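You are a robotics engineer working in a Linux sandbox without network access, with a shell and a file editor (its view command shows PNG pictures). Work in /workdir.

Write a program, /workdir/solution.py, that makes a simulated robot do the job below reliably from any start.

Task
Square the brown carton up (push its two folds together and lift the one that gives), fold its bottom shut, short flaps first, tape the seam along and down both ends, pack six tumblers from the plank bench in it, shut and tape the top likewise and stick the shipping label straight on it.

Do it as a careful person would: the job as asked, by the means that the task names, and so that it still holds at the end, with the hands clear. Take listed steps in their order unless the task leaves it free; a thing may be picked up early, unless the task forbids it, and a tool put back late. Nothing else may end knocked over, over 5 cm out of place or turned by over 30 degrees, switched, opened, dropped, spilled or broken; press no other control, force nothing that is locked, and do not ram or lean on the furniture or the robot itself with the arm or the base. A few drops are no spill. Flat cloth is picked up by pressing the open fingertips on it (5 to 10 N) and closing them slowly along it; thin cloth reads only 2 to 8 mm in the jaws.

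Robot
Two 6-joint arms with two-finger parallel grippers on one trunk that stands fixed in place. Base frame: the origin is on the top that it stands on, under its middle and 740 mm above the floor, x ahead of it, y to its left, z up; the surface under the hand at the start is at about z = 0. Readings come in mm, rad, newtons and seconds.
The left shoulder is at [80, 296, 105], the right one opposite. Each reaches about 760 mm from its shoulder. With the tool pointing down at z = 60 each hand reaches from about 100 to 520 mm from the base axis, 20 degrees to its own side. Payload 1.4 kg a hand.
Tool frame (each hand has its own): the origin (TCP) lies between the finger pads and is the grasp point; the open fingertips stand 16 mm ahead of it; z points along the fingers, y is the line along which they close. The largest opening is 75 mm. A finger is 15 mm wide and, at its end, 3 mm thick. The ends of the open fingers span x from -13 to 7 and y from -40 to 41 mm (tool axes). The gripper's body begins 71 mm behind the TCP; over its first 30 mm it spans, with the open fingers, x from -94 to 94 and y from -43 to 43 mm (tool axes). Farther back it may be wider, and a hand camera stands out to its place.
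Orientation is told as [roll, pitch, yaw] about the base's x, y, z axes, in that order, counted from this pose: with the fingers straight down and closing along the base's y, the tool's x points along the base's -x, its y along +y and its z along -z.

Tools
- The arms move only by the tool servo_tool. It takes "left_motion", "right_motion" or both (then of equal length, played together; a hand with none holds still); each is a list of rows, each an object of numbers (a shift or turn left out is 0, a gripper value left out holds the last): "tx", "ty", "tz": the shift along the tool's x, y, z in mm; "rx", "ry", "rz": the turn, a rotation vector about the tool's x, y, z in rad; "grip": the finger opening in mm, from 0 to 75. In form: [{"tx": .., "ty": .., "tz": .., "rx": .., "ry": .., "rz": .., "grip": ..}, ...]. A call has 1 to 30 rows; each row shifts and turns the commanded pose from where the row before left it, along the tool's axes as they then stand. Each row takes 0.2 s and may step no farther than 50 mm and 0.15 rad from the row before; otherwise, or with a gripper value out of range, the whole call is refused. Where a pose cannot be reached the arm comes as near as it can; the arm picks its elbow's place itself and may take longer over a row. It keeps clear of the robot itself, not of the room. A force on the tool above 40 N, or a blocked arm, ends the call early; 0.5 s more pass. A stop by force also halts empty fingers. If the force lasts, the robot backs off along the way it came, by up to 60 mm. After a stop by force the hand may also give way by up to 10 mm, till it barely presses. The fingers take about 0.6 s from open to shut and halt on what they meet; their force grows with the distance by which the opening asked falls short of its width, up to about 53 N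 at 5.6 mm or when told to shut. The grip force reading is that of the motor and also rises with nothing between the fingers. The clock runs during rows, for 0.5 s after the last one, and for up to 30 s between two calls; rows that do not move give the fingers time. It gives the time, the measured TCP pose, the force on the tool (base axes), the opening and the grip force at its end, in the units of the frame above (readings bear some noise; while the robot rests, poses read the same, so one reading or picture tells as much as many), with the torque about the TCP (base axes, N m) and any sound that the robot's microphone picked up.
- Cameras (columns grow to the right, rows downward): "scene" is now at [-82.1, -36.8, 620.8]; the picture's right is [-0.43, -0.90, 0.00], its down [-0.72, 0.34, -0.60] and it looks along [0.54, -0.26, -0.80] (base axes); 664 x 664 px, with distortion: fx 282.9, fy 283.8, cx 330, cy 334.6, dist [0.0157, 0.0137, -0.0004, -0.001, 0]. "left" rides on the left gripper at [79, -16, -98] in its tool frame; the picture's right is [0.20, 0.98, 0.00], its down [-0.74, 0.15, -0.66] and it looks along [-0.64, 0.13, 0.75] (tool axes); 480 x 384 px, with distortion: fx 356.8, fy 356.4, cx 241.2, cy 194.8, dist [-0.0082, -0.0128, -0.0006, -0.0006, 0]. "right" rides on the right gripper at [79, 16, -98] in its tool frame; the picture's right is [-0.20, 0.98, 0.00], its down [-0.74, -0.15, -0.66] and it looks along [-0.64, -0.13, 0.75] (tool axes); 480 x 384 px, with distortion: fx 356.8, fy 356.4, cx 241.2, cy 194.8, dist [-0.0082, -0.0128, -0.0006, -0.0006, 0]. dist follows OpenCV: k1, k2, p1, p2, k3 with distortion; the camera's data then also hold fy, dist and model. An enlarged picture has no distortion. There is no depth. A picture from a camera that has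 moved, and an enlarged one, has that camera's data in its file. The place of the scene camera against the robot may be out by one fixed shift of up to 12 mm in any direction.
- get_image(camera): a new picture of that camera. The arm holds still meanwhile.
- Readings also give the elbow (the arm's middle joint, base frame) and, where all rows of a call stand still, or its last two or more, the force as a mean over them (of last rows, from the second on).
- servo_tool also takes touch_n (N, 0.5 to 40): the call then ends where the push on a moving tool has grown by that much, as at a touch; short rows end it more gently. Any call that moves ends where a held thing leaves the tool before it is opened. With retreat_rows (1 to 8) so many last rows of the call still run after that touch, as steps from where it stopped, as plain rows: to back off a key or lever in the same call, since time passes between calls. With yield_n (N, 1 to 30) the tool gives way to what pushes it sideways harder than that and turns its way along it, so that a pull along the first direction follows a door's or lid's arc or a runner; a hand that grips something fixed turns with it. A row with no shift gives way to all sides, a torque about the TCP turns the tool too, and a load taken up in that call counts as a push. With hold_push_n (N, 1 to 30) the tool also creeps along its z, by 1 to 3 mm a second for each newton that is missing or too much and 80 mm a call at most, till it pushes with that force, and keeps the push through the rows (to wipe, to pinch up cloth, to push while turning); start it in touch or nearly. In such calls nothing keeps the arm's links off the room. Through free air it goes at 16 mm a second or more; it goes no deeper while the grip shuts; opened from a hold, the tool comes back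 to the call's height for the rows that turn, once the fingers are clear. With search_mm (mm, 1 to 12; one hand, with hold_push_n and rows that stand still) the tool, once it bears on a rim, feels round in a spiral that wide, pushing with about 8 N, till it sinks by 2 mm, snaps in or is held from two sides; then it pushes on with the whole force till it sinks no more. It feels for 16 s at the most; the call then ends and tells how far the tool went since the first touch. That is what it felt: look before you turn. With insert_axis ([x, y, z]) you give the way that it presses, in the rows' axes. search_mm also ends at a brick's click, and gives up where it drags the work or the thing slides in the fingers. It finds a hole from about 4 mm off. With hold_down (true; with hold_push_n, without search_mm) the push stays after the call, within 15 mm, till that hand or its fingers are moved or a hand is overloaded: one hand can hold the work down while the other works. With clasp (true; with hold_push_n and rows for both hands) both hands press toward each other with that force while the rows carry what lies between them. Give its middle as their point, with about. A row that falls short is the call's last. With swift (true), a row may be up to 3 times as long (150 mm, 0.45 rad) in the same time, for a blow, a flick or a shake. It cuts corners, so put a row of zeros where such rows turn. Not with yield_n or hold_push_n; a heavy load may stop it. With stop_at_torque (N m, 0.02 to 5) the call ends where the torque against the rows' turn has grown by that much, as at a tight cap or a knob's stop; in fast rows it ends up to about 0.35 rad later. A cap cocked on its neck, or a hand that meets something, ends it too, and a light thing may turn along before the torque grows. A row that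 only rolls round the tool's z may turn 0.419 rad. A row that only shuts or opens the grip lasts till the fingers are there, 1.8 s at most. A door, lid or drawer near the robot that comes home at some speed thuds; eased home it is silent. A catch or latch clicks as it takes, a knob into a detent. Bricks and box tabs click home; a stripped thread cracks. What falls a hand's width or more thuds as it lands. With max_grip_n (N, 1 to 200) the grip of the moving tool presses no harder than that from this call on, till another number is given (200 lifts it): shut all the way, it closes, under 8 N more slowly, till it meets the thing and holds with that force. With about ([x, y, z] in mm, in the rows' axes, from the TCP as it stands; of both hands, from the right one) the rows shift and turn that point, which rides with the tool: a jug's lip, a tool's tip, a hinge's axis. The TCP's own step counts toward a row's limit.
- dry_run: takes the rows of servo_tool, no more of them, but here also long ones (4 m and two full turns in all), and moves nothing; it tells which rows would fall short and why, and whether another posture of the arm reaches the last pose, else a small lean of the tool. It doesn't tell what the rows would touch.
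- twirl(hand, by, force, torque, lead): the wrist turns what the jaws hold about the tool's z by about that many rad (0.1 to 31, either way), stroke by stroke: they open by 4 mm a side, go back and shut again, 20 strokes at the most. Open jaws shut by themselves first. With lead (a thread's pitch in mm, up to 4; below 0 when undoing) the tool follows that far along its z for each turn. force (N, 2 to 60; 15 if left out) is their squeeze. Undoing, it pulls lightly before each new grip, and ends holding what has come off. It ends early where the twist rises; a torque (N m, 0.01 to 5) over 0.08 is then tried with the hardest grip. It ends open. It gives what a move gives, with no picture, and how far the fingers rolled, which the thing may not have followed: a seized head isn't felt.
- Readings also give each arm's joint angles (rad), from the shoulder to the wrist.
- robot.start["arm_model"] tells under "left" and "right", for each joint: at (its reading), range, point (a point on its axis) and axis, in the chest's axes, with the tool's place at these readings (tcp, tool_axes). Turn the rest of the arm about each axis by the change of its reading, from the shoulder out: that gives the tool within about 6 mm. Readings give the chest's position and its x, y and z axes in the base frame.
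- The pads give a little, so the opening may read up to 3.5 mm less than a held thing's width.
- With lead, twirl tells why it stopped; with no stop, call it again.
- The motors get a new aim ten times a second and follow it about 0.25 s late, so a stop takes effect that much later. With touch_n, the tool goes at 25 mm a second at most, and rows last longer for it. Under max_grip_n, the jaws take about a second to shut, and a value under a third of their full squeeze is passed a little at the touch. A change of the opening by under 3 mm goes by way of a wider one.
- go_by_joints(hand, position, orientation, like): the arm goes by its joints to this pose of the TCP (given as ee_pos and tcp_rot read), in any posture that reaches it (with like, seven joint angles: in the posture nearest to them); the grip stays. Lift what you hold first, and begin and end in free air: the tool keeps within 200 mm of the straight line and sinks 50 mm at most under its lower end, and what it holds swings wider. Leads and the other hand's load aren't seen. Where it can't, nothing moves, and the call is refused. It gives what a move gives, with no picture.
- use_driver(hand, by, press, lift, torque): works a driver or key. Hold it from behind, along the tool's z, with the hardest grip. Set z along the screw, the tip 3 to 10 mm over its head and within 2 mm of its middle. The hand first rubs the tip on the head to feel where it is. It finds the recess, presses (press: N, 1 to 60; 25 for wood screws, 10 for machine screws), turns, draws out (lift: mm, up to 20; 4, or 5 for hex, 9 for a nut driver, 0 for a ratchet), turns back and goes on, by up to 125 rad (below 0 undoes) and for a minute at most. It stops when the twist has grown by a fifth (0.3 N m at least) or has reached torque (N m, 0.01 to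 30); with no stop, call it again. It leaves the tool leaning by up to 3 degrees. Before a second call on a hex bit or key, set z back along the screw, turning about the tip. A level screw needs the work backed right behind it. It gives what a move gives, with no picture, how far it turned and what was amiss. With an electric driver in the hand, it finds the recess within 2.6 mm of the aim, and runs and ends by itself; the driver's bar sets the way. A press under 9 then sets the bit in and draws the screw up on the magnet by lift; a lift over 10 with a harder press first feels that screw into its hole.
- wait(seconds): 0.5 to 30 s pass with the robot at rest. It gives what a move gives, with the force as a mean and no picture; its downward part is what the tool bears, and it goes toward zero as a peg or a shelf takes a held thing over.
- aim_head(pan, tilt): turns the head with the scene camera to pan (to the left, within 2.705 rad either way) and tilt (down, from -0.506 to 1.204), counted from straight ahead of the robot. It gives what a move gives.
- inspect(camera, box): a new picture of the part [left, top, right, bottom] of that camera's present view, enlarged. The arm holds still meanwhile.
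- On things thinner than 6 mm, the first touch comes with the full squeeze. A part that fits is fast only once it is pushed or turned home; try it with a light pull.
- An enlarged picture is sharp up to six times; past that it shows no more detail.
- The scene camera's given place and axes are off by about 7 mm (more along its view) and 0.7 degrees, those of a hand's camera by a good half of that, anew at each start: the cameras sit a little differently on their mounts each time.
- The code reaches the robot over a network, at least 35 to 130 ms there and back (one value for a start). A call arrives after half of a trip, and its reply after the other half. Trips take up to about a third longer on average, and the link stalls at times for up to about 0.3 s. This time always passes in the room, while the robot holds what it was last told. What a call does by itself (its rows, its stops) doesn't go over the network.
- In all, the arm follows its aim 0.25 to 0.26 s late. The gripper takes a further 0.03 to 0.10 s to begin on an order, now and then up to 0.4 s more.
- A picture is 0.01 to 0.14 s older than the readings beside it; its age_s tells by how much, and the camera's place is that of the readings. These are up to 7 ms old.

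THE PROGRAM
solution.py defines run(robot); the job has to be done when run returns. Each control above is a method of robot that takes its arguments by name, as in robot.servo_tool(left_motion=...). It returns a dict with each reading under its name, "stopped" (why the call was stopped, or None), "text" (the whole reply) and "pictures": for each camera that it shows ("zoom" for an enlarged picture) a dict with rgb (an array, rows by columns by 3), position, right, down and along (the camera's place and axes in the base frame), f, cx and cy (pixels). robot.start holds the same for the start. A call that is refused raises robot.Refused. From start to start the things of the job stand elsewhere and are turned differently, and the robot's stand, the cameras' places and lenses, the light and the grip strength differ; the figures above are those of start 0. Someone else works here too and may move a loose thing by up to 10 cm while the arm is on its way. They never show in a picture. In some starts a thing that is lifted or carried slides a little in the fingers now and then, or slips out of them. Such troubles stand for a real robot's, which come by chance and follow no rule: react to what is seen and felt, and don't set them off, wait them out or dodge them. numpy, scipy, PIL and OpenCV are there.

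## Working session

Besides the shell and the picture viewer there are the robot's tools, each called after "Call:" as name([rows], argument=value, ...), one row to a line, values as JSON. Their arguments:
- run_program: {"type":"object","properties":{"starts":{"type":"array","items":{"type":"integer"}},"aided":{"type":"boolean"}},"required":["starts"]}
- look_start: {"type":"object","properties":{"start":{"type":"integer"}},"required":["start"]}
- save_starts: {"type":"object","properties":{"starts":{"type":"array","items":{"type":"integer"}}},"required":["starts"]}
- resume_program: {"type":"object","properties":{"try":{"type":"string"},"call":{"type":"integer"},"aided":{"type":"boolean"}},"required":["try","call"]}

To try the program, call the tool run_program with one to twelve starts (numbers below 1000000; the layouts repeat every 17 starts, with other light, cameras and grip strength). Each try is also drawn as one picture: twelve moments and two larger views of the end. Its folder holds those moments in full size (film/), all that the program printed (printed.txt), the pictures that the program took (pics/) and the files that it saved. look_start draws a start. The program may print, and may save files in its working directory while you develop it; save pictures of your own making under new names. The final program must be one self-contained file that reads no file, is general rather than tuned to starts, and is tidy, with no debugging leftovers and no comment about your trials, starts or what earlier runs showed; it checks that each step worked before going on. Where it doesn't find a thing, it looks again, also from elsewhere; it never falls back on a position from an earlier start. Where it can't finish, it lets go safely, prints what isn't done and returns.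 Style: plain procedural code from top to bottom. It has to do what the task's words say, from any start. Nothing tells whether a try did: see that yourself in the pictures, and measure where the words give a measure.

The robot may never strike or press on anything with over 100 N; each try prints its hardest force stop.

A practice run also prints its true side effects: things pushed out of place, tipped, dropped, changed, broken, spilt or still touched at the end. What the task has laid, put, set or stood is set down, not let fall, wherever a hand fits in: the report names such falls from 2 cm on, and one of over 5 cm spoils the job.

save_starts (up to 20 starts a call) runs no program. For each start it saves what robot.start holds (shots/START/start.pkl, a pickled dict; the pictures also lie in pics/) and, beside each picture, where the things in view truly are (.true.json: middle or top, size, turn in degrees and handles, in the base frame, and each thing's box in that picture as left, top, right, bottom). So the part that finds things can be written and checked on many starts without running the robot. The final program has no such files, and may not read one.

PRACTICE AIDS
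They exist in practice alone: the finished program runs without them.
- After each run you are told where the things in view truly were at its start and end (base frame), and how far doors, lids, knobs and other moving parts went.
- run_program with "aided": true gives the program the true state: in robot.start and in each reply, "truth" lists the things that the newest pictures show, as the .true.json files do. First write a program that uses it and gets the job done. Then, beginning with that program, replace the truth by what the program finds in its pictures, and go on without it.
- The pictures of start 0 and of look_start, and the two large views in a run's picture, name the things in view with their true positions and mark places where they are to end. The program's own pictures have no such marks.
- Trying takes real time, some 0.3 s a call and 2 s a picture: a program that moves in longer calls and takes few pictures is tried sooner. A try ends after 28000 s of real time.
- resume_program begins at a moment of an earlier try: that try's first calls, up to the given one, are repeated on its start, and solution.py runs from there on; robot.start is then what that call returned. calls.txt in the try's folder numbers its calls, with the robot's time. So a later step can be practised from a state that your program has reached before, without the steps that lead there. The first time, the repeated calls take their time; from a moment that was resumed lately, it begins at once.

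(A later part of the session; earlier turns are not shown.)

```bash
cd /workdir; cat src/b_room.py src/c_cam.py src/d_cal.py src/e_see2.py
```

```text
# ---------------------------------------------------------------- room to move

def hand_points(hand, opening):
    """Points on the outline of a gripper and its camera, in the tool's frame."""
    points = []
    for s in (1, -1):
        for x, z, thick in ((7, 16, 2), (-4, 16, 2), (7, -15, 7), (-35, -15, 7), (7, -40, 18), (-62, -42, 18),
                            (-92, -58, 27), (-45, -58, 27), (7, -58, 27)):
            points += [(x, s * opening / 2, z), (x, s * min(opening / 2 + thick, 56), z)]
        points += [(x, s * 43, z) for x in (-92, -45, 5) for z in (-70, -95)]
    points += [(-CRANK + 30 * np.cos(a), 30 * np.sin(a), z) for a in np.arange(8) * np.pi / 4 for z in (-120, -155, -190)]
    side = -16 * SIDE[hand]
    points += [vec(90, side, -116) + 18 * s * axis for s in (1, -1) for axis in np.eye(3)]
    return np.array(points + [(x, side / 2, -123) for x in (10, 35, 60)], float)


def line_distance(points, a, b):
    share = np.clip((points - a) @ (b - a) / ((b - a) @ (b - a)), 0, 1)
    return np.linalg.norm(points - a - share[:, None] * (b - a), axis=1).min()


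def postures(hand, T, outline):
    """Points of a hand and its arm, as they truly stand and as the robot reckons them, with the thickness around each."""
    q = true_joints(hand, T)
    clouds = []
    for angles, shift in ((q, STATE['shift'][hand]), (q - joint_error(hand, q), 0)):
        tool, joints = arm_chain(hand, angles)
        arm = joints[:-1, None] + np.linspace(0, 1, 6)[:, None] * np.diff(joints, axis=0)[:, None]
        clouds.append(np.vstack([arm.reshape(-1, 3), apply(tool, outline)]) + shift)
    return clouds, np.r_[np.full(24, 36), np.zeros(len(outline))]


def body_room(hand, clouds):
    margin, foot = np.inf, vec(60, 300 * SIDE[hand], 0)
    for cloud, shift in zip(clouds, (STATE['shift'][hand], 0)):
        arm, points = cloud[:24], cloud[24:]
        margin = min(margin, line_distance(points - shift, foot, foot + 110 * Z) - 80,
                     line_distance(points, arm[0], arm[5]) - 62, line_distance(points, 0 * Z, 600 * Z) - 32,
                     line_distance(points, 0 * Z, 30 * Z) - 55, line_distance(arm, 0 * Z, 600 * Z) - 62)
    return margin


def bench_room(cloud, outline):
    return min(cloud[24:][outline[:, 2] < -30, 2].min() - 5, cloud[12:24, 2].min() - 45)


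def room(hand, T, outline):
    """The least of a pose's margins, in mm: to the bench, to the robot's own body and (scaled) to the joints' limits."""
    margin = 100 * reach_margin(hand, T)
    if margin < 0:
        return margin
    clouds = postures(hand, T, outline)[0]
    return min(margin, body_room(hand, clouds), bench_room(clouds[0], outline))


def pushing_room(hand, T, push, opening=0):
    """The margin to the robot's own body and to the joints' limits of the aim for a push."""
    T = pushing(hand, T, push)
    return min(100 * reach_margin(hand, T) + 15, body_room(hand, postures(hand, T, hand_points(hand, opening))[0][1:] * 2))


def raised(hand, T, height):
    """The pose that much higher, leaning away from the arm's base as little as the wrist allows."""
    across = unit(np.cross(T[:3, 3] - [60, 300 * SIDE[hand], 0], Z))
    poses = [pose(T[:3, 3] + height * Z, turn_matrix(tilt * across) @ T[:3, :3]) for tilt in np.arange(0, 0.8, 0.04)]
    return next((U for U in poses if reach_margin(hand, U) > 0.08), poses[0])


def solid(frame, *spans):
    """A box, given by its spans along the frame's axes."""
    return inverse(frame @ pose(np.mean(spans, 1))), np.ptp(spans, axis=1) / 2


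def solid_distance(points, box):
    over = np.abs(apply(box[0], points)) - box[1]
    return np.linalg.norm(np.maximum(over, 0), axis=-1) + np.minimum(over.max(-1), 0)


def arm_at(hand, T=None, opening=None):
    """The points of an arm, for the other one to keep clear of."""
    return postures(hand, aim(hand) if T is None else T, hand_points(hand, gap(hand) if opening is None else opening))


def clearance(hand, T, outline, ignore=(), other=None, floor=-np.inf):
    """Like room, and also to the things on the bench, to the other arm, and of the lowest point to a floor."""
    margin = 100 * reach_margin(hand, T)
    if margin < 0:
        return margin - 30
    clouds, thick = postures(hand, T, outline)
    margin = min(margin + 15, body_room(hand, clouds), bench_room(clouds[0], outline))
    load = apply(T, STATE['held'][hand])
    points, around = np.vstack([clouds[0], load]), np.r_[thick, np.zeros(len(load))]
    margin = min(margin, points[:, 2].min() - floor)
    for name, box in STATE['solids'].items():
        if name not in ignore:
            margin = min(margin, (solid_distance(points, box) - around).min())
    if other is not None:
        for own, size, theirs in ((points, around, other[0][0]), (clouds[1], thick, other[0][1])):
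            margin = min(margin, (cdist(own, theirs) - size[:, None] - other[1]).min() - 10)
    return margin


def joint_ways(first, last):
    """Lists of joint angles to pass: straight, then more and more raised, then by ever wider detours."""
    yield [first, last]
    lift = vec(0, 1, 1, 1, 1, 0)
    for up, over in sorted(itertools.product((0, 0.3, 0.6, 1), repeat=2), key=sum)[1:]:
        yield [first] + [q + share * lift * (PARKED - q) for q, share in ((first, up), (last, over)) if share] + [last]
    chance = np.random.default_rng(0)
    for spread in np.linspace(0.15, 0.7, 300):
        vias = first + np.outer((0.3, 0.7), last - first) + spread * (chance.normal(size=6) + chance.normal(size=(2, 6)) / 2)
        yield [first, *np.clip(vias, Q_LOW + 0.25, Q_HIGH - 0.25), last]


def plan_way(hand, goal, opening, other):
    """The first of these ways that keeps 25 mm from everything, or as much as its ends allow."""
    outline = hand_points(hand, opening)
    ends = [(T[:3, 3], clearance(hand, T, outline, other=other, floor=0)) for T in (aim(hand), goal)]
    best = (-np.inf, None)
    for way in joint_ways(true_joints(hand, aim(hand)), true_joints(hand, goal)):
        spare = np.inf
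        for q in np.vstack([np.linspace(a, b, 2 + int(np.abs(b - a).max() / 0.07))[1:] for a, b in zip(way, way[1:])]):
            T = true_pose(hand, q)
            needed = min(25, *(margin - 4 + 0.15 * np.linalg.norm(T[:3, 3] - end) for end, margin in ends))
            spare = min(spare, clearance(hand, T, outline, other=other, floor=0) - needed)
            if spare < best[0]:
                break
        best = max(best, (spare, way), key=lambda option: option[0])
        if spare >= 0:
            break
    if best[0] < 0 or min(m for _, m in ends) < 8: print('   tight way', hand, round(best[0]), [round(m) for _, m in ends])  # DEV
    if best[0] < -18:
        raise Trouble('no free way for the %s arm' % hand)
    return joint_path(hand, best[1])


def travel(grips=None, **goals):
    """Takes one hand or both through free air to poses that may lie far off."""
    paths = {}
    for hand, goal in goals.items():
        if reach_margin(hand, goal) < 0:
            raise Trouble('the %s hand cannot reach its goal' % hand)
        opening = max((grips or {}).get(hand, 0), gap(hand))
        paths[hand] = plan_way(hand, goal, opening, None if OTHER[hand] in goals else arm_at(OTHER[hand]))
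    count = max(map(len, paths.values()))
    paths = {h: p + p[-1:] * (count - len(p)) for h, p in paths.items()}
    if len(paths) == 2 and min(clearance('left', A, hand_points('left', 75), STATE['solids'], arm_at('right', B, 75))
                               for A, B in list(zip(paths['left'], paths['right']))[2:-2] or [goals.values()]) < 0:
        for hand, goal in goals.items():
            travel(grips, **{hand: goal})
    else:
        play(paths, grips)
    for hand in goals:
        realign(hand)


def park(*hands):
    goals = {h: true_pose(h, PARKED) for h in hands if np.abs(true_joints(h, aim(h)) - PARKED).max() > 0.05}
    if goals:
        travel(**goals)


def roomiest(hand, ways, opening=0, ignore=(), other=None, extra=lambda T: np.inf, ample=25):
    """Of several lists of poses, the first with ample clearance or else the clearest, and its margin."""
    outline = hand_points(hand, opening)
    best = (-np.inf, None)
    for way in ways:
        margin = ample
        for T in way:
            margin = min(margin, clearance(hand, T, outline, ignore, other), extra(T))
            if margin <= best[0]:
                break
        else:
            best = (margin, way)
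            if margin >= ample:
                break
    return best


# ---------------------------------------------------------------- cameras

def camera_from(picture):
    """A picture with its camera's pose as told by the robot."""
    return {'rgb': picture['rgb'], 'dist': np.array(picture.get('dist', np.zeros(5)), float),
            'K': np.array([[picture['f'], 0, picture['cx']], [0, picture.get('fy', picture['f']), picture['cy']], [0, 0, 1]]),
            'T': pose(picture['position'], Rotation.from_matrix(
                np.column_stack([picture['right'], picture['down'], picture['along']])).as_matrix())}


def look(name, box=None):
    """A new picture (enlarged if a box is given) with the calibrated pose of its camera."""
    if box is None:
        reading = STATE['robot'].get_image(camera=name)
    else:
        reading = STATE['robot'].inspect(camera=name, box=[float(b) for b in box])
    view = camera_from(reading['pictures'][name if box is None else 'zoom']) | {'name': name}
    if name == 'scene':
        view['T'] = view['T'] @ STATE['scene_fix']
    else:
        view['in_tool'] = inverse(read_pose(name)) @ view['T'] @ STATE['mount'][name]
        view['T'] = where(name) @ view['in_tool']
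    STATE['truth'] = reading.get('truth')  # DEV
    DEV_VIEW(name, view)  # DEV
    return view


def project(view, points):
    c = apply(inverse(view['T']), points)
    x, y = c[..., 0] / np.maximum(c[..., 2], 1e-3), c[..., 1] / np.maximum(c[..., 2], 1e-3)
    k1, k2, p1, p2, k3 = view['dist']
    if view['dist'].any():
        x, y = np.clip(x, -3, 3), np.clip(y, -3, 3)
        r2 = np.minimum(x * x + y * y, 3.5)
        g = 1 + r2 * (k1 + r2 * (k2 + r2 * k3))
        x, y = x * g + 2 * p1 * x * y + p2 * (r2 + 2 * x * x), y * g + p1 * (r2 + 2 * y * y) + 2 * p2 * x * y
    K = view['K']
    return np.stack([K[0, 0] * x + K[0, 2], K[1, 1] * y + K[1, 2]], -1)


def camera_rays(view, pixels):
    flat = cv2.undistortPoints(np.asarray(pixels, float).reshape(-1, 1, 2), view['K'], view['dist']).reshape(-1, 2)
    return np.column_stack([flat, np.ones(len(flat))])


def hit_level(T, rays, z=0.0):
    d = rays @ T[:3, :3].T
    return T[:3, 3] + d * ((z - T[2, 3]) / np.minimum(d[:, 2], -1e-6))[:, None]


def on_level(view, pixels, z=0.0):
    return hit_level(view['T'], camera_rays(view, pixels), z)


def sample(view, points, image=None):
    """The picture's values at points in space, and whether they lie in it."""
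    image = view['rgb'] if image is None else image
    uv = project(view, points).astype(np.float32)
    inside = (uv >= 0).all(-1) & (uv[..., 0] <= image.shape[1] - 1) & (uv[..., 1] <= image.shape[0] - 1)
    return cv2.remap(image, uv[..., 0], uv[..., 1], cv2.INTER_LINEAR, borderMode=cv2.BORDER_REPLICATE), inside


def level_grid(x0, x1, y0, y1, cell, z=0.0):
    """Points of a level plane, laid out as seen from above with x up and y to the left."""
    xs, ys = np.meshgrid(np.arange(x1, x0, -cell), np.arange(y1, y0, -cell), indexing='ij')
    return np.stack([xs, ys, np.full(xs.shape, float(z))], -1)


def look_at(points, margin=12, least=110):
    """An enlarged scene picture that holds these points."""
    whole = STATE['overview']
    uv = project(whole, points).reshape(-1, 2)
    size = whole['rgb'].shape[0]
    side = min(size, max(least, np.ptp(uv, axis=0).max() + 2 * margin))
    corner = np.clip((uv.min(0) + uv.max(0) - side) / 2, 0, size - side)
    return look('scene', [*corner, *(corner + side)])


def bench_features(view, grid):
    """Features of the bench's grain: their places on the bench and their descriptors."""
    image, inside = sample(view, grid)
    grey = np.log(cv2.cvtColor(image, cv2.COLOR_RGB2GRAY).astype(np.float32) + 10)
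    grey = cv2.GaussianBlur(grey, (0, 0), 1.2) - cv2.GaussianBlur(grey, (0, 0), 15)
    soft = cv2.GaussianBlur(image, (0, 0), 3).astype(np.float32)
    brown = soft[..., 0] > 1.3 * soft[..., 2] + 5
    mask = cv2.erode((inside & brown).astype(np.uint8), np.ones((13, 13), np.uint8))
    keys, descriptors = cv2.SIFT_create(contrastThreshold=0.02).detectAndCompute(
        np.clip(128 + 500 * grey, 0, 255).astype(np.uint8), mask)
    if descriptors is None:
        return np.zeros((0, 3)), np.zeros((0, 128), np.float32)
    at = np.array([k.pt for k in keys])
    return grid[0, 0] + at[:, 1:] * (grid[1, 0] - grid[0, 0]) + at[:, :1] * (grid[0, 1] - grid[0, 0]), descriptors


def match_features(a, b, within):
    """Pairs of bench points from two feature sets that agree on one plane."""
    if min(len(a[0]), len(b[0])) < 10:
        return None
    near = np.zeros((len(a[0]), len(b[0])), np.uint8)
    for i, place in enumerate(a[0]):
        near[i] = np.abs(b[0][:, :2] - place[:2]).max(1) < within
    pairs = np.array([(m[0].queryIdx, m[0].trainIdx) for m in cv2.BFMatcher().knnMatch(a[1], b[1], 2, near)
                      if m and m[0].distance < (0.75 * m[1].distance if len(m) == 2 else 260)])
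    if len(pairs) < 20:
        return None
    pa, pb = a[0][pairs[:, 0]], b[0][pairs[:, 1]]
    good = cv2.findHomography(pa[:, :2], pb[:, :2], cv2.RANSAC, 2.0)[1].ravel() > 0
    return (pa[good], pb[good]) if good.sum() >= 20 else None


# ---------------------------------------------------------------- calibration

HOME = vec(0.0, 0.44, 1.3, 1.42, 1.57, 0.0)
PARKED = vec(0.15, -0.55, 1.2, 1.1, 1.57, 0.0)
AWAY = vec(-1.8, 0.4, 1.2, 1.2, 1.57, 0.0)
HEAD = (-0.25, 1.0)
BENCH_TILES = [(60, 300, -330, -10), (60, 300, -10, 310), (300, 580, -330, -10), (300, 580, -10, 310)]
CALIBRATION_POSES = [(0.87, -0.13, 1.78, 1.4, 1.6, -1.68), (1.03, -0.46, 1.81, 1.09, 2.15, -1.8),
                     (1.05, -0.31, 2.24, 0.61, 2.28, -1.49), (1.49, 0.29, 1.46, 1.38, 2.34, -1.82),
                     (1.2, -0.1, 1.8, 1.2, 2.0, -0.7), (0.9, -0.2, 1.9, 1.35, 1.5, 0.2),
                     (0.78, 0.47, 1.44, 1.4, 0.82, 1.14), (1.0, 0.16, 1.28, 1.34, 1.66, 1.82),
                     (0.5, -0.46, 2.17, 0.5, 0.81, 1.83), (0.39, -0.01, 1.91, 1.26, 0.99, 1.79)]


def calibrated_poses(x, scene_T, hand_views):
    """The cameras' poses for a guess x of all errors, each in units of its usual size."""
    fix = {'scene_fix': pose(9 * x[:3], turn_matrix(0.01 * x[3:6])), 'offset': {}, 'shift': {}, 'mount': {},
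           'sag': 0.003 * np.r_[0, 0.55 + 0.5 * x[6], 0.6 + 0.7 * x[7], 1.0 + 2 * x[8], 0, 0]}
    for hand, own in (('left', x[9:24]), ('right', x[24:39])):
        fix['offset'][hand] = own[:6] * [0.02, 0.02, 0.025, 0.06, 0.04, 0.04]
        fix['mount'][hand] = pose(3 * own[6:9], turn_matrix(0.006 * own[9:12]))
        fix['shift'][hand] = 6 * own[12:] + (fk(hand, HOME) - fk(hand, HOME + fix['offset'][hand]))[:3, 3]
    poses = []
    for view in hand_views:
        hand = view['hand']
        tool = fk(hand, view['q'] + fix['offset'][hand] + fix['sag'] * view['load'])
        poses.append(shifted(tool, fix['shift'][hand]) @ view['in_tool'] @ fix['mount'][hand])
    return fix, scene_T @ fix['scene_fix'], poses


def calibration_errors(x, scene_T, hand_views):
    _, scene, poses = calibrated_poses(x, scene_T, hand_views)
    errors = []
    for view, T in zip(hand_views, poses):
        seen = apply(inverse(T), hit_level(scene, view['scene_rays']))
        errors.append((seen[:, :2] / seen[:, 2:] - view['rays'][:, :2] / view['rays'][:, 2:]).ravel() * 350)
    return np.concatenate(errors)


def solve_calibration(tiles, hand_views):
    scene_T, x = tiles[0]['T'], np.zeros(39)
    grid = level_grid(40, 580, -350, 330, 1.0)
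    for within, scales in ((110, (10, 2)), (6, (1.5,))):
        _, scene, poses = calibrated_poses(x, scene_T, hand_views)
        places, descriptors = [], []
        for tile, (x0, x1, y0, y1) in zip(tiles, BENCH_TILES):
            found = bench_features(tile | {'T': scene}, level_grid(x0 - 15, x1 + 15, y0 - 15, y1 + 15, 1.0))
            own = ((found[0][:, :2] >= [x0, y0]) & (found[0][:, :2] < [x1, y1])).all(1)
            places.append(found[0][own])
            descriptors.append(found[1][own])
        bench = np.vstack(places), np.vstack(descriptors)
        useful = []
        for view, T in zip(hand_views, poses):
            pairs = match_features(bench_features(view | {'T': T}, grid), bench, within)
            if pairs is not None:
                some = np.linspace(0, len(pairs[0]) - 1, min(50, len(pairs[0]))).astype(int)
                useful.append(view | {'rays': apply(inverse(T), pairs[0][some]),
                                      'scene_rays': apply(inverse(scene), pairs[1][some])})
        if min(sum(v['hand'] == hand for v in useful) for hand in SIDE) < 5:
            raise Trouble('the hand cameras do not make out the bench')
        for scale in scales:
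            def cost(x):
                e = calibration_errors(x, scene_T, useful)
                return np.r_[np.sign(e) * scale * np.sqrt(np.log1p((e / scale) ** 2)) / 3, x]
            x = least_squares(cost, x, max_nfev=12).x
        spread = np.median(np.abs(calibration_errors(x, scene_T, useful)))
        print('calibration', len(useful), round(spread, 2), np.abs(x).max().round(1))  # DEV
    if spread > 2:
        raise Trouble('the cameras do not agree with the arms')
    return calibrated_poses(x, scene_T, hand_views)[0]


def calibrate():
    """Finds the joints' offsets and the cameras' true places from the bench's grain, seen by all cameras."""
    swing(left=PARKED, right=PARKED)
    STATE['robot'].aim_head(pan=HEAD[0], tilt=HEAD[1])
    overview = STATE['overview'] = look('scene')
    tiles = [look_at(level_grid(x0 - 15, x1 + 15, y0 - 15, y1 + 15, 10)) for x0, x1, y0, y1 in BENCH_TILES]
    hand_views = []
    for hand in SIDE:
        for goal in CALIBRATION_POSES:
            swing(**{hand: goal})
            q = ik(hand, read_pose(hand))[0]
            hand_views.append(look(hand) | {'hand': hand, 'q': q, 'load': gravity_load(hand, q)})
        swing(**{hand: PARKED})
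    STATE.update(solve_calibration(tiles, hand_views))
    overview['T'] = overview['T'] @ STATE['scene_fix']
    STATE['bench hue'] = {name: bench_hue([v for v in [overview] + hand_views if v['name'] == name]) for name in ('scene', *SIDE)}


# ---------------------------------------------------------------- seeing the carton

def carton_panels(height, lie=np.eye(3), lower=(0, 0), upper=(0, 0, 0, 0)):
    """The corners of the carton's walls and flaps over its place on the bench, and its edges. The body's middle is that
    high; flap angles are in degrees, the short flaps' first."""
    if not height:
        return rectangle(-170, 170, -115, 115, FLAT_TOP)[None], FLAT_EDGES
    panels, edges = [], []
    for k, (normal, half, width, hinge) in enumerate(((X, 103, 70, 43), (-X, 103, 70, 43), (Y, 73, 101, 47), (-Y, 73, 101, 47))):
        along = np.cross(Z, normal)
        panels.append([half * normal + a * width * along + b * hinge * Z for a, b in ((1, 1), (1, -1), (-1, -1), (-1, 1))])
        edges += loop(panels[-1])[::2] * (k > 1)
        for s, angle in ((-1, lower[k // 2]), (1, upper[k])):
            fold = np.radians(angle)
            base, out = half * normal + s * hinge * Z, 70 * (s * np.cos(fold) * Z - np.sin(fold) * normal)
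            panels.append([base + a * (width - 3) * along + b * out for a, b in ((1, 0), (1, 1), (-1, 1), (-1, 0))])
            edges += loop(panels[-1])[:4 if angle > 20 else 3]
    lay = pose(height * Z, lie)
    return apply(lay, panels), apply(lay, pieces_of(edges, 24))


def in_sight(view, frame, panels, pieces):
    """Those pieces of a thing that none of its panels hides."""
    middles = pieces.mean(1)
    rays = apply(inverse(frame), view['T'][:3, 3]) - middles
    rays /= np.linalg.norm(rays, axis=1, keepdims=True)
    seen = np.ones(len(pieces), bool)
    for panel in panels:
        a, b = panel[1] - panel[0], panel[3] - panel[0]
        normal = unit(np.cross(a, b))
        depth = (panel[0] - middles) @ normal
        reach = depth / (rays @ normal + 1e-9)
        shares = (middles + reach[:, None] * rays - panel[0]) @ np.column_stack([a / (a @ a), b / (b @ b)])
        seen &= ~((reach > 0) & (np.abs(depth) > 2.5) & (np.abs(shares - 0.5) < 0.52).all(1))
    return apply(frame, pieces[seen])


def fit_carton(view, shape, frame, reach=25, turn=0.16):
    """The place of the carton in that shape near the frame, and how well it fits."""
    model = carton_panels(**shape)
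    return fit_edges(view, lambda T: in_sight(view, T, *model), frame, reach, turn)


def flap_angles(view, shape, frame, flaps):
    """The shape with these of its upper flaps folded as far as the picture shows."""
    for k in flaps:
        def support(angle):
            upper = [angle if j == k else other for j, other in enumerate(shape['upper'])]
            panels = carton_panels(**shape | {'upper': upper})[0]
            pieces = in_sight(view, frame, panels, pieces_of(loop(panels[3 * k + 2])[:3], 12))
            profiles = edge_profiles(view, pieces, 4, 0.8, True)[0] if len(pieces) else np.zeros((1, 17))
            return profiles[:, 4:13].max(1).sum() / max(len(pieces), 12), upper

        shape = shape | {'upper': max(map(support, range(-10, 104, 3)))[1]}
    return shape


FLAT = {'height': 0}
TUBE = {'height': 74, 'lie': rx(np.pi / 2)}
STANDING = {'height': 117}
HALF_FOLDED = STANDING | {'upper': (84, 84, 0, 0)}
BOTTOM_FOLDED = STANDING | {'upper': (84, 84, 47, 47)}
BOTTOM_TAPED = STANDING | {'upper': (90, 90, 90, 90)}
ON_END = {'height': 104, 'lie': ry(np.pi / 2), 'upper': (90, 90, 90, 90)}
UPRIGHT = {'height': 49, 'lower': (90, 90)}
TOP_CREASED = UPRIGHT | {'upper': (66, 66, 0, 0)}
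TOP_FOLDED = UPRIGHT | {'upper': (87, 87, 52, 52)}
TOP_TAPED = UPRIGHT | {'upper': (90, 90, 90, 90)}
```

```bash
cd /workdir; cat src/f_look.py src/g_shift.py src/h_tumbler.py
```

```text
# ---------------------------------------------------------------- keeping track of the things

def note_carton(frame, shape):
    points = carton_panels(**shape)[0].reshape(-1, 3)
    STATE['carton'], STATE['shape'] = frame, shape
    STATE['solids']['carton'] = solid(frame, *zip(points.min(0) * [1, 1, 0] - 1, points.max(0) + 1))


def note_label(label):
    STATE['label'] = label
    STATE['solids']['feeder'] = solid(label, (-26, 92), (-60, 60), (-75, 0))
    if 'labelled' not in STATE:
        STATE['solids']['label'] = solid(label, (-50, -26), (-38, 38), (-4, 2))


def note_gun(gun):
    STATE['gun'] = gun
    STATE['solids']['gun'] = solid(gun, (40, 243), (-46, 81), (-29, 29))
    STATE['solids']['handle'] = solid(gun, (-64, 40), (-11, 11), (-29, 16))


def note_tumbler(name, spot):
    STATE['tumblers'][name] = vec(*spot[:2], 0)
    STATE['solids'][name] = solid(pose((*spot[:2], 0)), (-23, 23), (-23, 23), (0, GLASS_HEIGHT))


def forget_tumbler(name):
    del STATE['tumblers'][name], STATE['solids'][name]


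def turn_head(by):
    if by != STATE.get('head turn', 0):
        STATE['robot'].aim_head(pan=HEAD[0] + by, tilt=HEAD[1])
        STATE['head turn'] = by
    STATE['overview'] = look('scene')
    return STATE['overview']


def search(what, find):
    """Tries find on an overview of the bench; if need be again with the right arm swung aside and the head turned."""
    park('left', 'right')
    for posture, head in ((PARKED, 0), (AWAY, 0), (AWAY, -0.3), (PARKED, 0.4)):
        if np.abs(true_joints('right', aim('right')) - posture).max() > 0.05:
            travel(right=true_pose('right', posture))
        found = find(turn_head(head))
        if found is not None:
            break
    if head:
        turn_head(0)
    park('right')
    if found is None:
        raise Trouble('%s not found' % what)
    return found


def fixtures_in(view):
    (wall_score, wall), (leaflet_score, leaflet) = find_wall(view), find_leaflet(view)
    return (wall, leaflet) if wall_score > 0.3 and leaflet_score > 0.2 else None


def label_near(guess):
    view = look_at(corners(guess, (-90, 90), (-80, 80), (0,)))
    label, size = fit_label(view, guess)
    return label if np.abs(size - (100, 76)).max() < 5 else None


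def label_in(view):
    return next((label for label in (label_near(guess) for _, guess in label_guesses(view)) if label is not None), None)


def gun_in(view):
    for _, guess in gun_guesses(view):
        gun, share = fit_gun(look_at(corners(guess, (-90, 200), (-50, 100), (-29, 29))), guess)
        print('gun', gun[:2, 3], np.degrees(yaw_of(gun)), share)  # DEV
        if share > 0.33:
            return gun
    return None


def flat_carton_in(view):
    for _, guess in flat_carton_guesses(view):
        close = look_at(corners(guess, (-190, 190), (-135, 135), (0,)))
        frame, support = max((fit_carton(close, FLAT, guess @ place(0, 0, turn)) for turn in (0, 180)), key=lambda fit: fit[1])
        if support > 0.7:
            return frame
    return None


def tumblers_on_bench(view):
    """The tumblers that are not packed yet, looked for tile by tile."""
    grid, free = free_wood(view)
    tiles = [(x, x + 240, y, y + 270) for x in (-60, 180, 420) for y in (-540, -270, 0, 270)]
    usual = np.mean([vec(280, -50, 0)] + 9 * list(STATE['tumblers'].values()), 0)
    found = []
    for x0, x1, y0, y1 in sorted(tiles, key=lambda t: np.hypot(t[0] + 120 - usual[0], t[2] + 135 - usual[1])):
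        if not free[(grid[..., 0] > x0) & (grid[..., 0] < x1) & (grid[..., 1] > y0) & (grid[..., 1] < y1)].any():
            continue
        close = look_at(corners(np.eye(4), (x0 - 25, x1 + 25), (y0 - 25, y1 + 25), (GLASS_HEIGHT,)))
        for spot in tumblers_in(close, (x0 - 4, x1 + 4, y0 - 4, y1 + 4)):
            if (x0 - 4 < spot[0] < x1 + 4 and y0 - 4 < spot[1] < y1 + 4 and all(np.hypot(*(spot - s)) > 30 for s in found)
                    and solid_distance(vec(*spot, 5), STATE['solids']['carton']) > 0):
                found.append(spot)
        if len(found) >= 6 - len(STATE['packed']):
            return found
    return None


def see_tumblers():
    spots = search('tumblers', tumblers_on_bench)
    for name in list(STATE['tumblers']):
        forget_tumbler(name)
    for k, spot in enumerate(spots):
        note_tumbler('tumbler %d' % k, spot)
    print('tumblers', np.round(spots).tolist())  # DEV


def see_gun():
    note_gun(search('tape gun', gun_in))


def see_label():
    note_label(search('label', label_in))


def carton_view(frame, shape, margin):
    points = carton_panels(**shape)[0].reshape(-1, 3)
    return look_at(corners(frame, *zip(points.min(0) - [margin, margin, 0], points.max(0) + [margin, margin, 0])))


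def see_carton(*expected):
    """Finds the carton in one of the expected (frame, shape) pairs, at first near them and then farther off, and gives
    its shape. Without any, it is expected as last noted."""
    expected = expected or [(STATE['carton'], STATE['shape'])]
    for margin, shifts in ((50, (0,)), (140, (-100, -50, 0, 50, 100))):
        view = carton_view(*expected[0], margin)
        fits = [(*fit_carton(view, shape, shifted(frame, (dx, dy, 0)), 32, 0.24), shape)
                for frame, shape in expected for dx in shifts for dy in shifts]
        frame, support, shape = max(fits, key=lambda fit: fit[1])
        DEV_CARTON(frame, [round(f[1], 2) for f in fits[:4]])  # DEV
        if support > 0.6:
            note_carton(frame, shape)
            STATE['carton view'] = view
            return shape
        park(*(h for h in SIDE if h not in STATE['holding']))
    raise Trouble('the carton is not to be seen in the shape that it should have')


def see_flaps(*flaps):
    """The angles of these upper flaps in the last picture of the carton."""
    upper = flap_angles(STATE['carton view'], {'upper': (0, 0, 0, 0)} | STATE['shape'], STATE['carton'], flaps)['upper']
    print('flaps', upper)  # DEV
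    return [upper[k] for k in flaps]


def confirm_carton():
    """With the hands beside it, makes sure that the carton still stands where it did."""
    frame, shape = STATE['carton'], STATE['shape']
    seen, support = fit_carton(carton_view(frame, shape, 20), shape, frame, 14, 0)
    print('confirm', round(support, 2), round(apart(seen, frame)[0]))  # DEV
    if support < 0.45 or apart(seen, frame)[0] > 9:
        raise Trouble('the carton has been moved')


def survey():
    wall, leaflet = search('wall and leaflet', fixtures_in)
    STATE['solids']['wall'] = solid(wall, (0, 200), (-2000, 2000), (-100, 1500))
    STATE['solids']['leaflet'] = solid(leaflet @ pose(R=ry(np.pi / 6)), (0, 170), (-210, 210), (0, 306))
    STATE['wood'] = free_wood(STATE['overview'])
    see_label()
    note_carton(search('carton', flat_carton_in), FLAT)
    see_tumblers()
    see_gun()
    STATE['homes'] = {'label': STATE['label'], 'gun': STATE['gun']}


# ---------------------------------------------------------------- shifting things over the bench

BENCH_FRICTION = 0.38
ASKEW = 6  # the open carton is clasped that far off its middle, so that the squeeze holds it open
WORK_ZONE = [solid(np.eye(4), (30, far), across, (0, 250)) for far, across in ((358, (-55, 30)), (335, (-130, 130)), (315, (-300, 320)))]
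FEEDER_GRIPS = {'left': 0, 'right': 66}  # the aims of two hands that press hard overlap, so they must interlock
FEEDER_OUTLINE = np.vstack([pieces_of(loop(rectangle(-26, 92, -60, 60, -40)))[:, 0], rectangle(-50, 0, -38, 38, 0)])


def frames_along(stations, spacing):
    frames = [stations[0]]
    for A, B in zip(stations, stations[1:]):
        count = max(1, int(np.ceil(max(np.divide(apart(A, B), (spacing, spacing / 200))))))
        frames += [between(A, B, (k + 1) / count) for k in range(count)]
    return frames


def sweep_room(frames, outline, boxes):
    """How far a thing stays from these boxes on its way. What it stands close to at first only must not get closer."""
    margin = np.inf
    for box in boxes:
        distances = [solid_distance(apply(T, outline), box).min() for T in frames]
        margin = min(margin, min(distances) + max(0, 22 - distances[0]))
    return margin


def drag_poses(frames, spots, opening, ignore):
    """The roomiest way for both right fingertips to stay on one of these spots of a thing while it passes the frames."""
    def ways():
        for spot, turn in itertools.product(spots, np.radians([0, 30, -30, 60, -60, 90, -90])):
            outward = [np.arctan2(*(apply(T, spot)[:2] - (60, -300))[::-1]) - yaw_of(T) for T in (frames[0], frames[-1])]
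            azimuth = outward[0] + wrap(outward[1] - outward[0]) / 2 + turn
            tilted = ((T @ fingers_at(spot, leaning(azimuth, tilt), (6, 0, 16)) for tilt in np.arange(0, 1.11, 0.05)) for T in frames)
            way = [next((T for T in poses if reach_margin('right', T) > 0.07), None) for poses in map(list, tilted)]
            if all(T is not None for T in way):
                yield [raised('right', way[0], 50), *way, raised('right', way[-1], 50)]

    return roomiest('right', ways(), opening, ignore, ample=18)


def drag(way, opening, push, weight, confirm):
    """Presses both fingertips on a thing and takes it along. The height of its top is felt anew for each stretch."""
    point = vec(6, 0, 16)
    travel({'right': opening}, right=way[0])
    confirm()
    move(step=10, right=[shifted(way[1], 12 * Z), pushing('right', way[1], -0.6 * push * Z, point)])
    for first in range(1, len(way) - 2, 3):
        stretch = way[first:min(first + 4, len(way) - 1)]
        level = np.clip(apply(where('right'), point)[2] - apply(stretch[0], point)[2], -10, 10) * Z
        pull = BENCH_FRICTION * (push + weight) * unit(apply(stretch[-1], point) - apply(stretch[0], point) + 1e-6)
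        move(step=12, right=[pushing('right', shifted(T, level), pull - push * Z, point) for T in stretch])
        print('   drag', level[2].round(), (apply(where('right'), point) - apply(stretch[-1], point)).round())  # DEV
    here = where('right')
    move(step=8, right=[pushing('right', here, -0.6 * push * Z, point), shifted(here, 15 * Z), raised('right', here, 50)])


def carry_poses(hand, start, goal, spot, opening, ignore, steepest=0.75):
    """Poses for clasping a spot of the wall on the hand's side, from one place to another."""
    def at(frame, out, lean):
        return frame @ on_wall(spot + SIDE[hand] * out * Y, -SIDE[hand] * Y, 0 * Z, lean)

    return roomiest(hand, ([raised(hand, at(start, 25, lean), 70), at(start, 14, lean), at(start, 0, lean),
                            at(goal, 0, lean), at(goal, 16, lean), raised(hand, at(goal, 25, lean), 70)]
                           for lean in (0.65, 0.5, 0.75, 0.35, 0.95, 1.1) if lean <= steepest), opening, ignore, ample=14)


def carry(poses, start, goal, grips, squeeze, pull, lift, confirm):
    """Clasps a thing between both hands and takes it from one place to another."""
    def clasped(hand, k, frame, up, force):
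        return pushing(hand, shifted(poses[hand][k], up * Z), force - squeeze * SIDE[hand] * frame[:3, 1])

    force = pull * unit(goal[:3, 3] - start[:3, 3] + 1e-6)
    travel(grips, **{h: poses[h][0] for h in SIDE})
    confirm()
    move(step=20, **{h: poses[h][1] for h in SIDE})
    move(step=8, **{h: [poses[h][2], clasped(h, 2, start, 0, 0), clasped(h, 2, start, lift, force),
                        clasped(h, 3, goal, lift, force), clasped(h, 3, goal, 0, 0), poses[h][3], poses[h][4]] for h in SIDE})
    move(step=20, **{h: poses[h][5] for h in SIDE})


def carton_clasp(goal):
    """Where the carton is clasped to take it to the goal: the margin, each hand's poses, and the two frames."""
    start, shape = STATE['carton'], STATE['shape']
    crosswise = abs(start[1, 0]) > 0.8
    turn = place(0, 0, -90 * np.sign(start[1, 0]) if crosswise else 0)
    across = (104 if crosswise else 74) * Y - ASKEW * ((shape is TUBE) * Z + (shape is STANDING) * X)
    plans = {h: carry_poses(h, start @ turn, goal @ turn, max(55, shape['height']) * Z + SIDE[h] * across, 45, ['carton']) for h in SIDE}
    return min(plan[0] for plan in plans.values()), {h: plans[h][1] for h in SIDE}, start @ turn, goal @ turn


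def bring_carton(goal, within=8.0):
    """Carries the carton to the goal unless it stands close enough to it."""
    for last in (False, False, True):
        distance, angle = apart(STATE['carton'], goal)
        if max(distance, 130 * angle) < within * (1 + last):
            return
        margin, poses, start, end = carton_clasp(goal)
        print('carry', round(distance), round(np.degrees(angle)), 'margin', round(margin))  # DEV
        if margin < -10 or last:
            raise Trouble('the carton cannot be brought to its place')
        loaded = len(STATE['packed']) / 6
        carry(poses, start, end, dict.fromkeys(SIDE, 45), 5 + 3 * loaded, loaded, 8, confirm_carton)
        see_carton((goal, STATE['shape']))


def feeder_clasp(goal, ignore=()):
    start, end = (T @ pose((41, 0, -LABEL_HEIGHT)) for T in (STATE['label'], goal))
    plans = {h: carry_poses(h, start, end, vec(0, 60 * SIDE[h], 35), FEEDER_GRIPS[h], ['feeder', 'label', *ignore], 1.1) for h in SIDE}
    return min(plan[0] for plan in plans.values()), {h: plans[h][1] for h in SIDE}, start, end


def feeder_berth():
    """The nearest place for the feeder outside the work zone."""
    label, best = STATE['label'], (-np.inf, None)
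    boxes = [STATE['solids'][name] for name in ('wall', 'leaflet', 'gun')]
    for shift in sorted([0 * Z, *level_grid(-10, 200, -200, 200, 10).reshape(-1, 3)], key=np.linalg.norm):
        goal = shifted(label, shift)
        if min(solid_distance(apply(goal, FEEDER_OUTLINE), zone).min() for zone in WORK_ZONE) > (8 if shift.any() else -3):
            if not shift.any():
                return label
            margin = sweep_room(frames_along([label, goal], 30), FEEDER_OUTLINE, boxes)
            margin = min(margin, feeder_clasp(goal, STATE['tumblers'])[0] if margin > best[0] else margin)
            best = max(best, (margin, goal), key=lambda option: option[0])
            if margin > 12:
                break
    print('berth', best[0], best[1][:2, 3] - label[:2, 3])  # DEV
    if best[0] < 0:
        raise Trouble('there is no place to slide the label feeder to')
    return best[1]


def slide_feeder(goal, confirm):
    margin, poses, start, end = feeder_clasp(goal)
    print('slide feeder', margin)  # DEV
    if margin < -5:
        raise Trouble('the hands have no room beside the label feeder')
    carry(poses, start, end, FEEDER_GRIPS, 15, 7, 0, confirm)
    note_label(goal)
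    park('left', 'right')


# ---------------------------------------------------------------- tumblers

GLASS_GRIP = 49.0
GRASP_TILTS = (0, 0.3, 0.5, 0.7)
ROW_Y = 39.0


def tumbler_grasp(hand, spot, tilt, name):
    """The roomiest pose with that tilt for holding a tumbler at a spot on the bench, and its margin."""
    outward = np.arctan2(spot[1] - 300 * SIDE[hand], spot[0] - 60)
    grasps = (pose((*spot[:2], GLASS_GRIP), leaning(outward + turn, tilt))
              for turn in np.radians([0, 20, -20, 40, -40, 60, -60, 80, -80, 100, -100]))
    margin, way = roomiest(hand, ([T, raised(hand, T, 65)] for T in grasps if reach_margin(hand, shifted(T, 12 * Z)) > 0.05), 68, [name], ample=14)
    return margin, way and way[0]


def confirm_tumbler(hand, spot):
    """Where the hand's camera sees the tumbler under it. A place that surprises has to show in two pictures."""
    (x, y), expected = spot, spot
    for within in (4, 1.5):
        seen = min(tumblers_in(look(hand), (x - 15, x + 15, y - 15, y + 15), hidden=5), default=vec(1e3, 1e3),
                   key=lambda other: np.hypot(*(other - spot)))
        print('take', hand, spot.round(), (seen - spot).round(1))  # DEV
        if np.hypot(*(seen - expected)) < within and np.hypot(*(seen - spot)) < 15:
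            return seen
        expected = seen
    raise Trouble('a tumbler is not where it was')


def take_tumbler(hand, name, grasp):
    travel({hand: 68}, **{hand: raised(hand, grasp, 65)})
    seen = confirm_tumbler(hand, grasp[:2, 3])
    grasp = pose((*seen, GLASS_GRIP), grasp[:3, :3])
    move(step=15, **{hand: [raised(hand, grasp, 30), grasp]})
    if not 38 < set_grip(hand, 0, max_grip_n=15) < 54:
        set_grip(hand, 68)
        raise Trouble('the fingers have missed a tumbler')
    forget_tumbler(name)
    held = where(hand)
    STATE['holding'][hand] = (name, grasp, held[2, 3])
    STATE['held'][hand] = apply(inverse(held), np.vstack([ring_of(GLASS_RADIUS, (*held[:2, 3], z), 6) for z in (0, 58)]))
    move(step=20, **{hand: [raised(hand, grasp, 30), raised(hand, grasp, 65)]})


def let_go(hand, opening):
    set_grip(hand, opening)
    del STATE['holding'][hand]
    STATE['held'][hand], STATE['load'][hand] = np.zeros((0, 3)), (0, None)


def put_tumbler(hand, spot):
    name, _, height = STATE['holding'][hand]
    spot = shifted(spot, (height - spot[2, 3]) * Z)
    travel(**{hand: raised(hand, spot, 65)})
    move(step=15, **{hand: [raised(hand, spot, 30), raised(hand, spot, 8), shifted(spot, -3 * Z)]})
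    here = where(hand)
    let_go(hand, 68)
    note_tumbler(name, here[:3, 3])
    move(step=20, **{hand: [raised(hand, spot, 30), raised(hand, spot, 65)]})


def base_distance(hand, spot):
    return np.hypot(spot[0] - 60, spot[1] - 300 * SIDE[hand])


def free_spots(name, zones):
    """Places on the bench where a tumbler would stand clear of the zones and of everything else."""
    grid, free = (a[::4, ::4] for a in STATE['wood'])
    spots = grid[(free > 40) & (grid[..., 0] > 100) & (grid[..., 0] < 560) & (np.abs(grid[..., 1]) < 520)]
    for margin, box in [(35, zone) for zone in zones] + [(58, box) for n, box in STATE['solids'].items() if n != name]:
        spots = spots[solid_distance(spots + 10 * Z, box) > margin]
    return spots


def relocate(name, spots, takers=()):
    """Moves a tumbler to the first of these spots that a hand can set it down on, and from which these takers can
    grip it upright. Tells whether there was one."""
    for needed in (10, 3):
        grasps = [(h, tilt, *tumbler_grasp(h, STATE['tumblers'][name], tilt, name)) for tilt in GRASP_TILTS for h in SIDE]
        grasps = [grasp for grasp in grasps if grasp[2] > needed]
        for spot in spots if grasps else ():
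            for hand, tilt, _, grasp in grasps:
                margin, there = tumbler_grasp(hand, spot, tilt, name)
                if margin > needed and all(tumbler_grasp(h, spot, 0, name)[0] > needed for h in takers):
                    print('relocate', hand, tilt, spot[:2])  # DEV
                    park(OTHER[hand])
                    take_tumbler(hand, name, grasp)
                    put_tumbler(hand, there)
                    return True
    return False


def clear_tumblers(zones):
    """Sets the tumblers that stand in these zones aside, if possible where the hands that will pack them reach well."""
    def blocking():
        return [n for n, spot in STATE['tumblers'].items() if min(solid_distance(spot + 10 * Z, zone) for zone in zones) < 30]

    def best_spots(name):
        aside = [spot for n, spot in STATE['tumblers'].items() if n not in blocking()]
        short = [h for h in ('right', 'left') if sum(base_distance(h, spot) < 440 for spot in aside) < 3] or ['left']
        return sorted(free_spots(name, zones), key=lambda spot: np.linalg.norm(spot - STATE['tumblers'][name]) + 3 * min(
            max(0, base_distance(h, spot) - 435) + 30 * k for k, h in enumerate(short)))

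    while blocking():
        if not any(relocate(name, best_spots(name)) for name in sorted(blocking(), key=lambda n: -STATE['tumblers'][n][0])):
            raise Trouble('a tumbler cannot be moved out of the way')
    park('left', 'right')


def well_path(hand, x, y, heights):
    """Poses above one another in the open carton, tilted only as far as the wrist needs at each height."""
    path = []
    for z in heights:
        poses = [STATE['carton'] @ pose((x, y, z), leaning(-SIDE[hand] * np.pi / 2, tilt)) for tilt in np.arange(0, 0.9, 0.04)]
        path.append(next((T for T in poses if reach_margin(hand, T) > 0.05), poses[0]))
    return path


def shove_tumbler(hand, end):
    """With shut fingers, pushes the last tumbler of the hand's row into the corner at that end."""
    y = ROW_Y * SIDE[hand]
    set_grip(hand, 0, max_grip_n=200)
    move(step=15, **{hand: well_path(hand, 0, y, (120, 56))})
    steer(hand, well_path(hand, 46 * end, y, (56,))[0], within=3, step=6, axes=(1, 1, 0))
    print('   shoved', tip_in(STATE['carton'], hand).round())  # DEV
    move(step=20, **{hand: well_path(hand, 25 * end, y, (70, 120, 155, 185, 215, 245))})


def pack_tumbler(hand):
    """Sets the held tumbler down in the hand's own row: the first two go into its corners, the third between them."""
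    end = (1, -1, 0)[STATE['packed'].count(hand)]
    seat = (9 if end else 5) + STATE['holding'][hand][2]
    path = well_path(hand, 38 * end, ROW_Y * SIDE[hand], (245, 215, 185, 155, 120, seat + 10, seat - 3))
    confirm_carton()
    travel(**{hand: path[0]})
    move(step=15, **{hand: path[1:]})
    above = where(hand)[2, 3] - seat
    print('   packed', hand, tip_in(STATE['carton'], hand, (0, 0, 0)).round(), round(above), gap(hand))  # DEV
    if above > 14:
        move(step=15, **{hand: path[4::-1]})
        raise Trouble('a tumbler does not go down to the floor of the carton')
    let_go(hand, 58)
    STATE['packed'].append(hand)
    move(step=15, **{hand: path[4]})
    if end:
        shove_tumbler(hand, end)
    else:
        move(step=20, **{hand: path[3::-1]})


def pack_next():
    """Packs one tumbler, or else moves one to where a hand whose row isn't full can grip it upright."""
    hands = [h for h in ('right', 'left') if STATE['packed'].count(h) < 3]
    options = [(base_distance(OTHER[h], spot), h, name, *tumbler_grasp(h, spot, 0, name))
               for h in hands for name, spot in STATE['tumblers'].items()]
    options = [option for option in options if option[3] > 5]
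    if options:
        _, hand, name, _, grasp = max(options, key=lambda option: option[0])
        park(OTHER[hand])
        take_tumbler(hand, name, grasp)
        pack_tumbler(hand)
        park(hand)
        see_carton()
    elif not any(relocate(name, sorted(free_spots(name, []), key=lambda s: np.linalg.norm(s - spot)
                                       + 5 * max(0, base_distance(hands[0], s) - 430)), hands[:1])
                 for name, spot in list(STATE['tumblers'].items())):
        raise Trouble('no hand can get at a tumbler')
```

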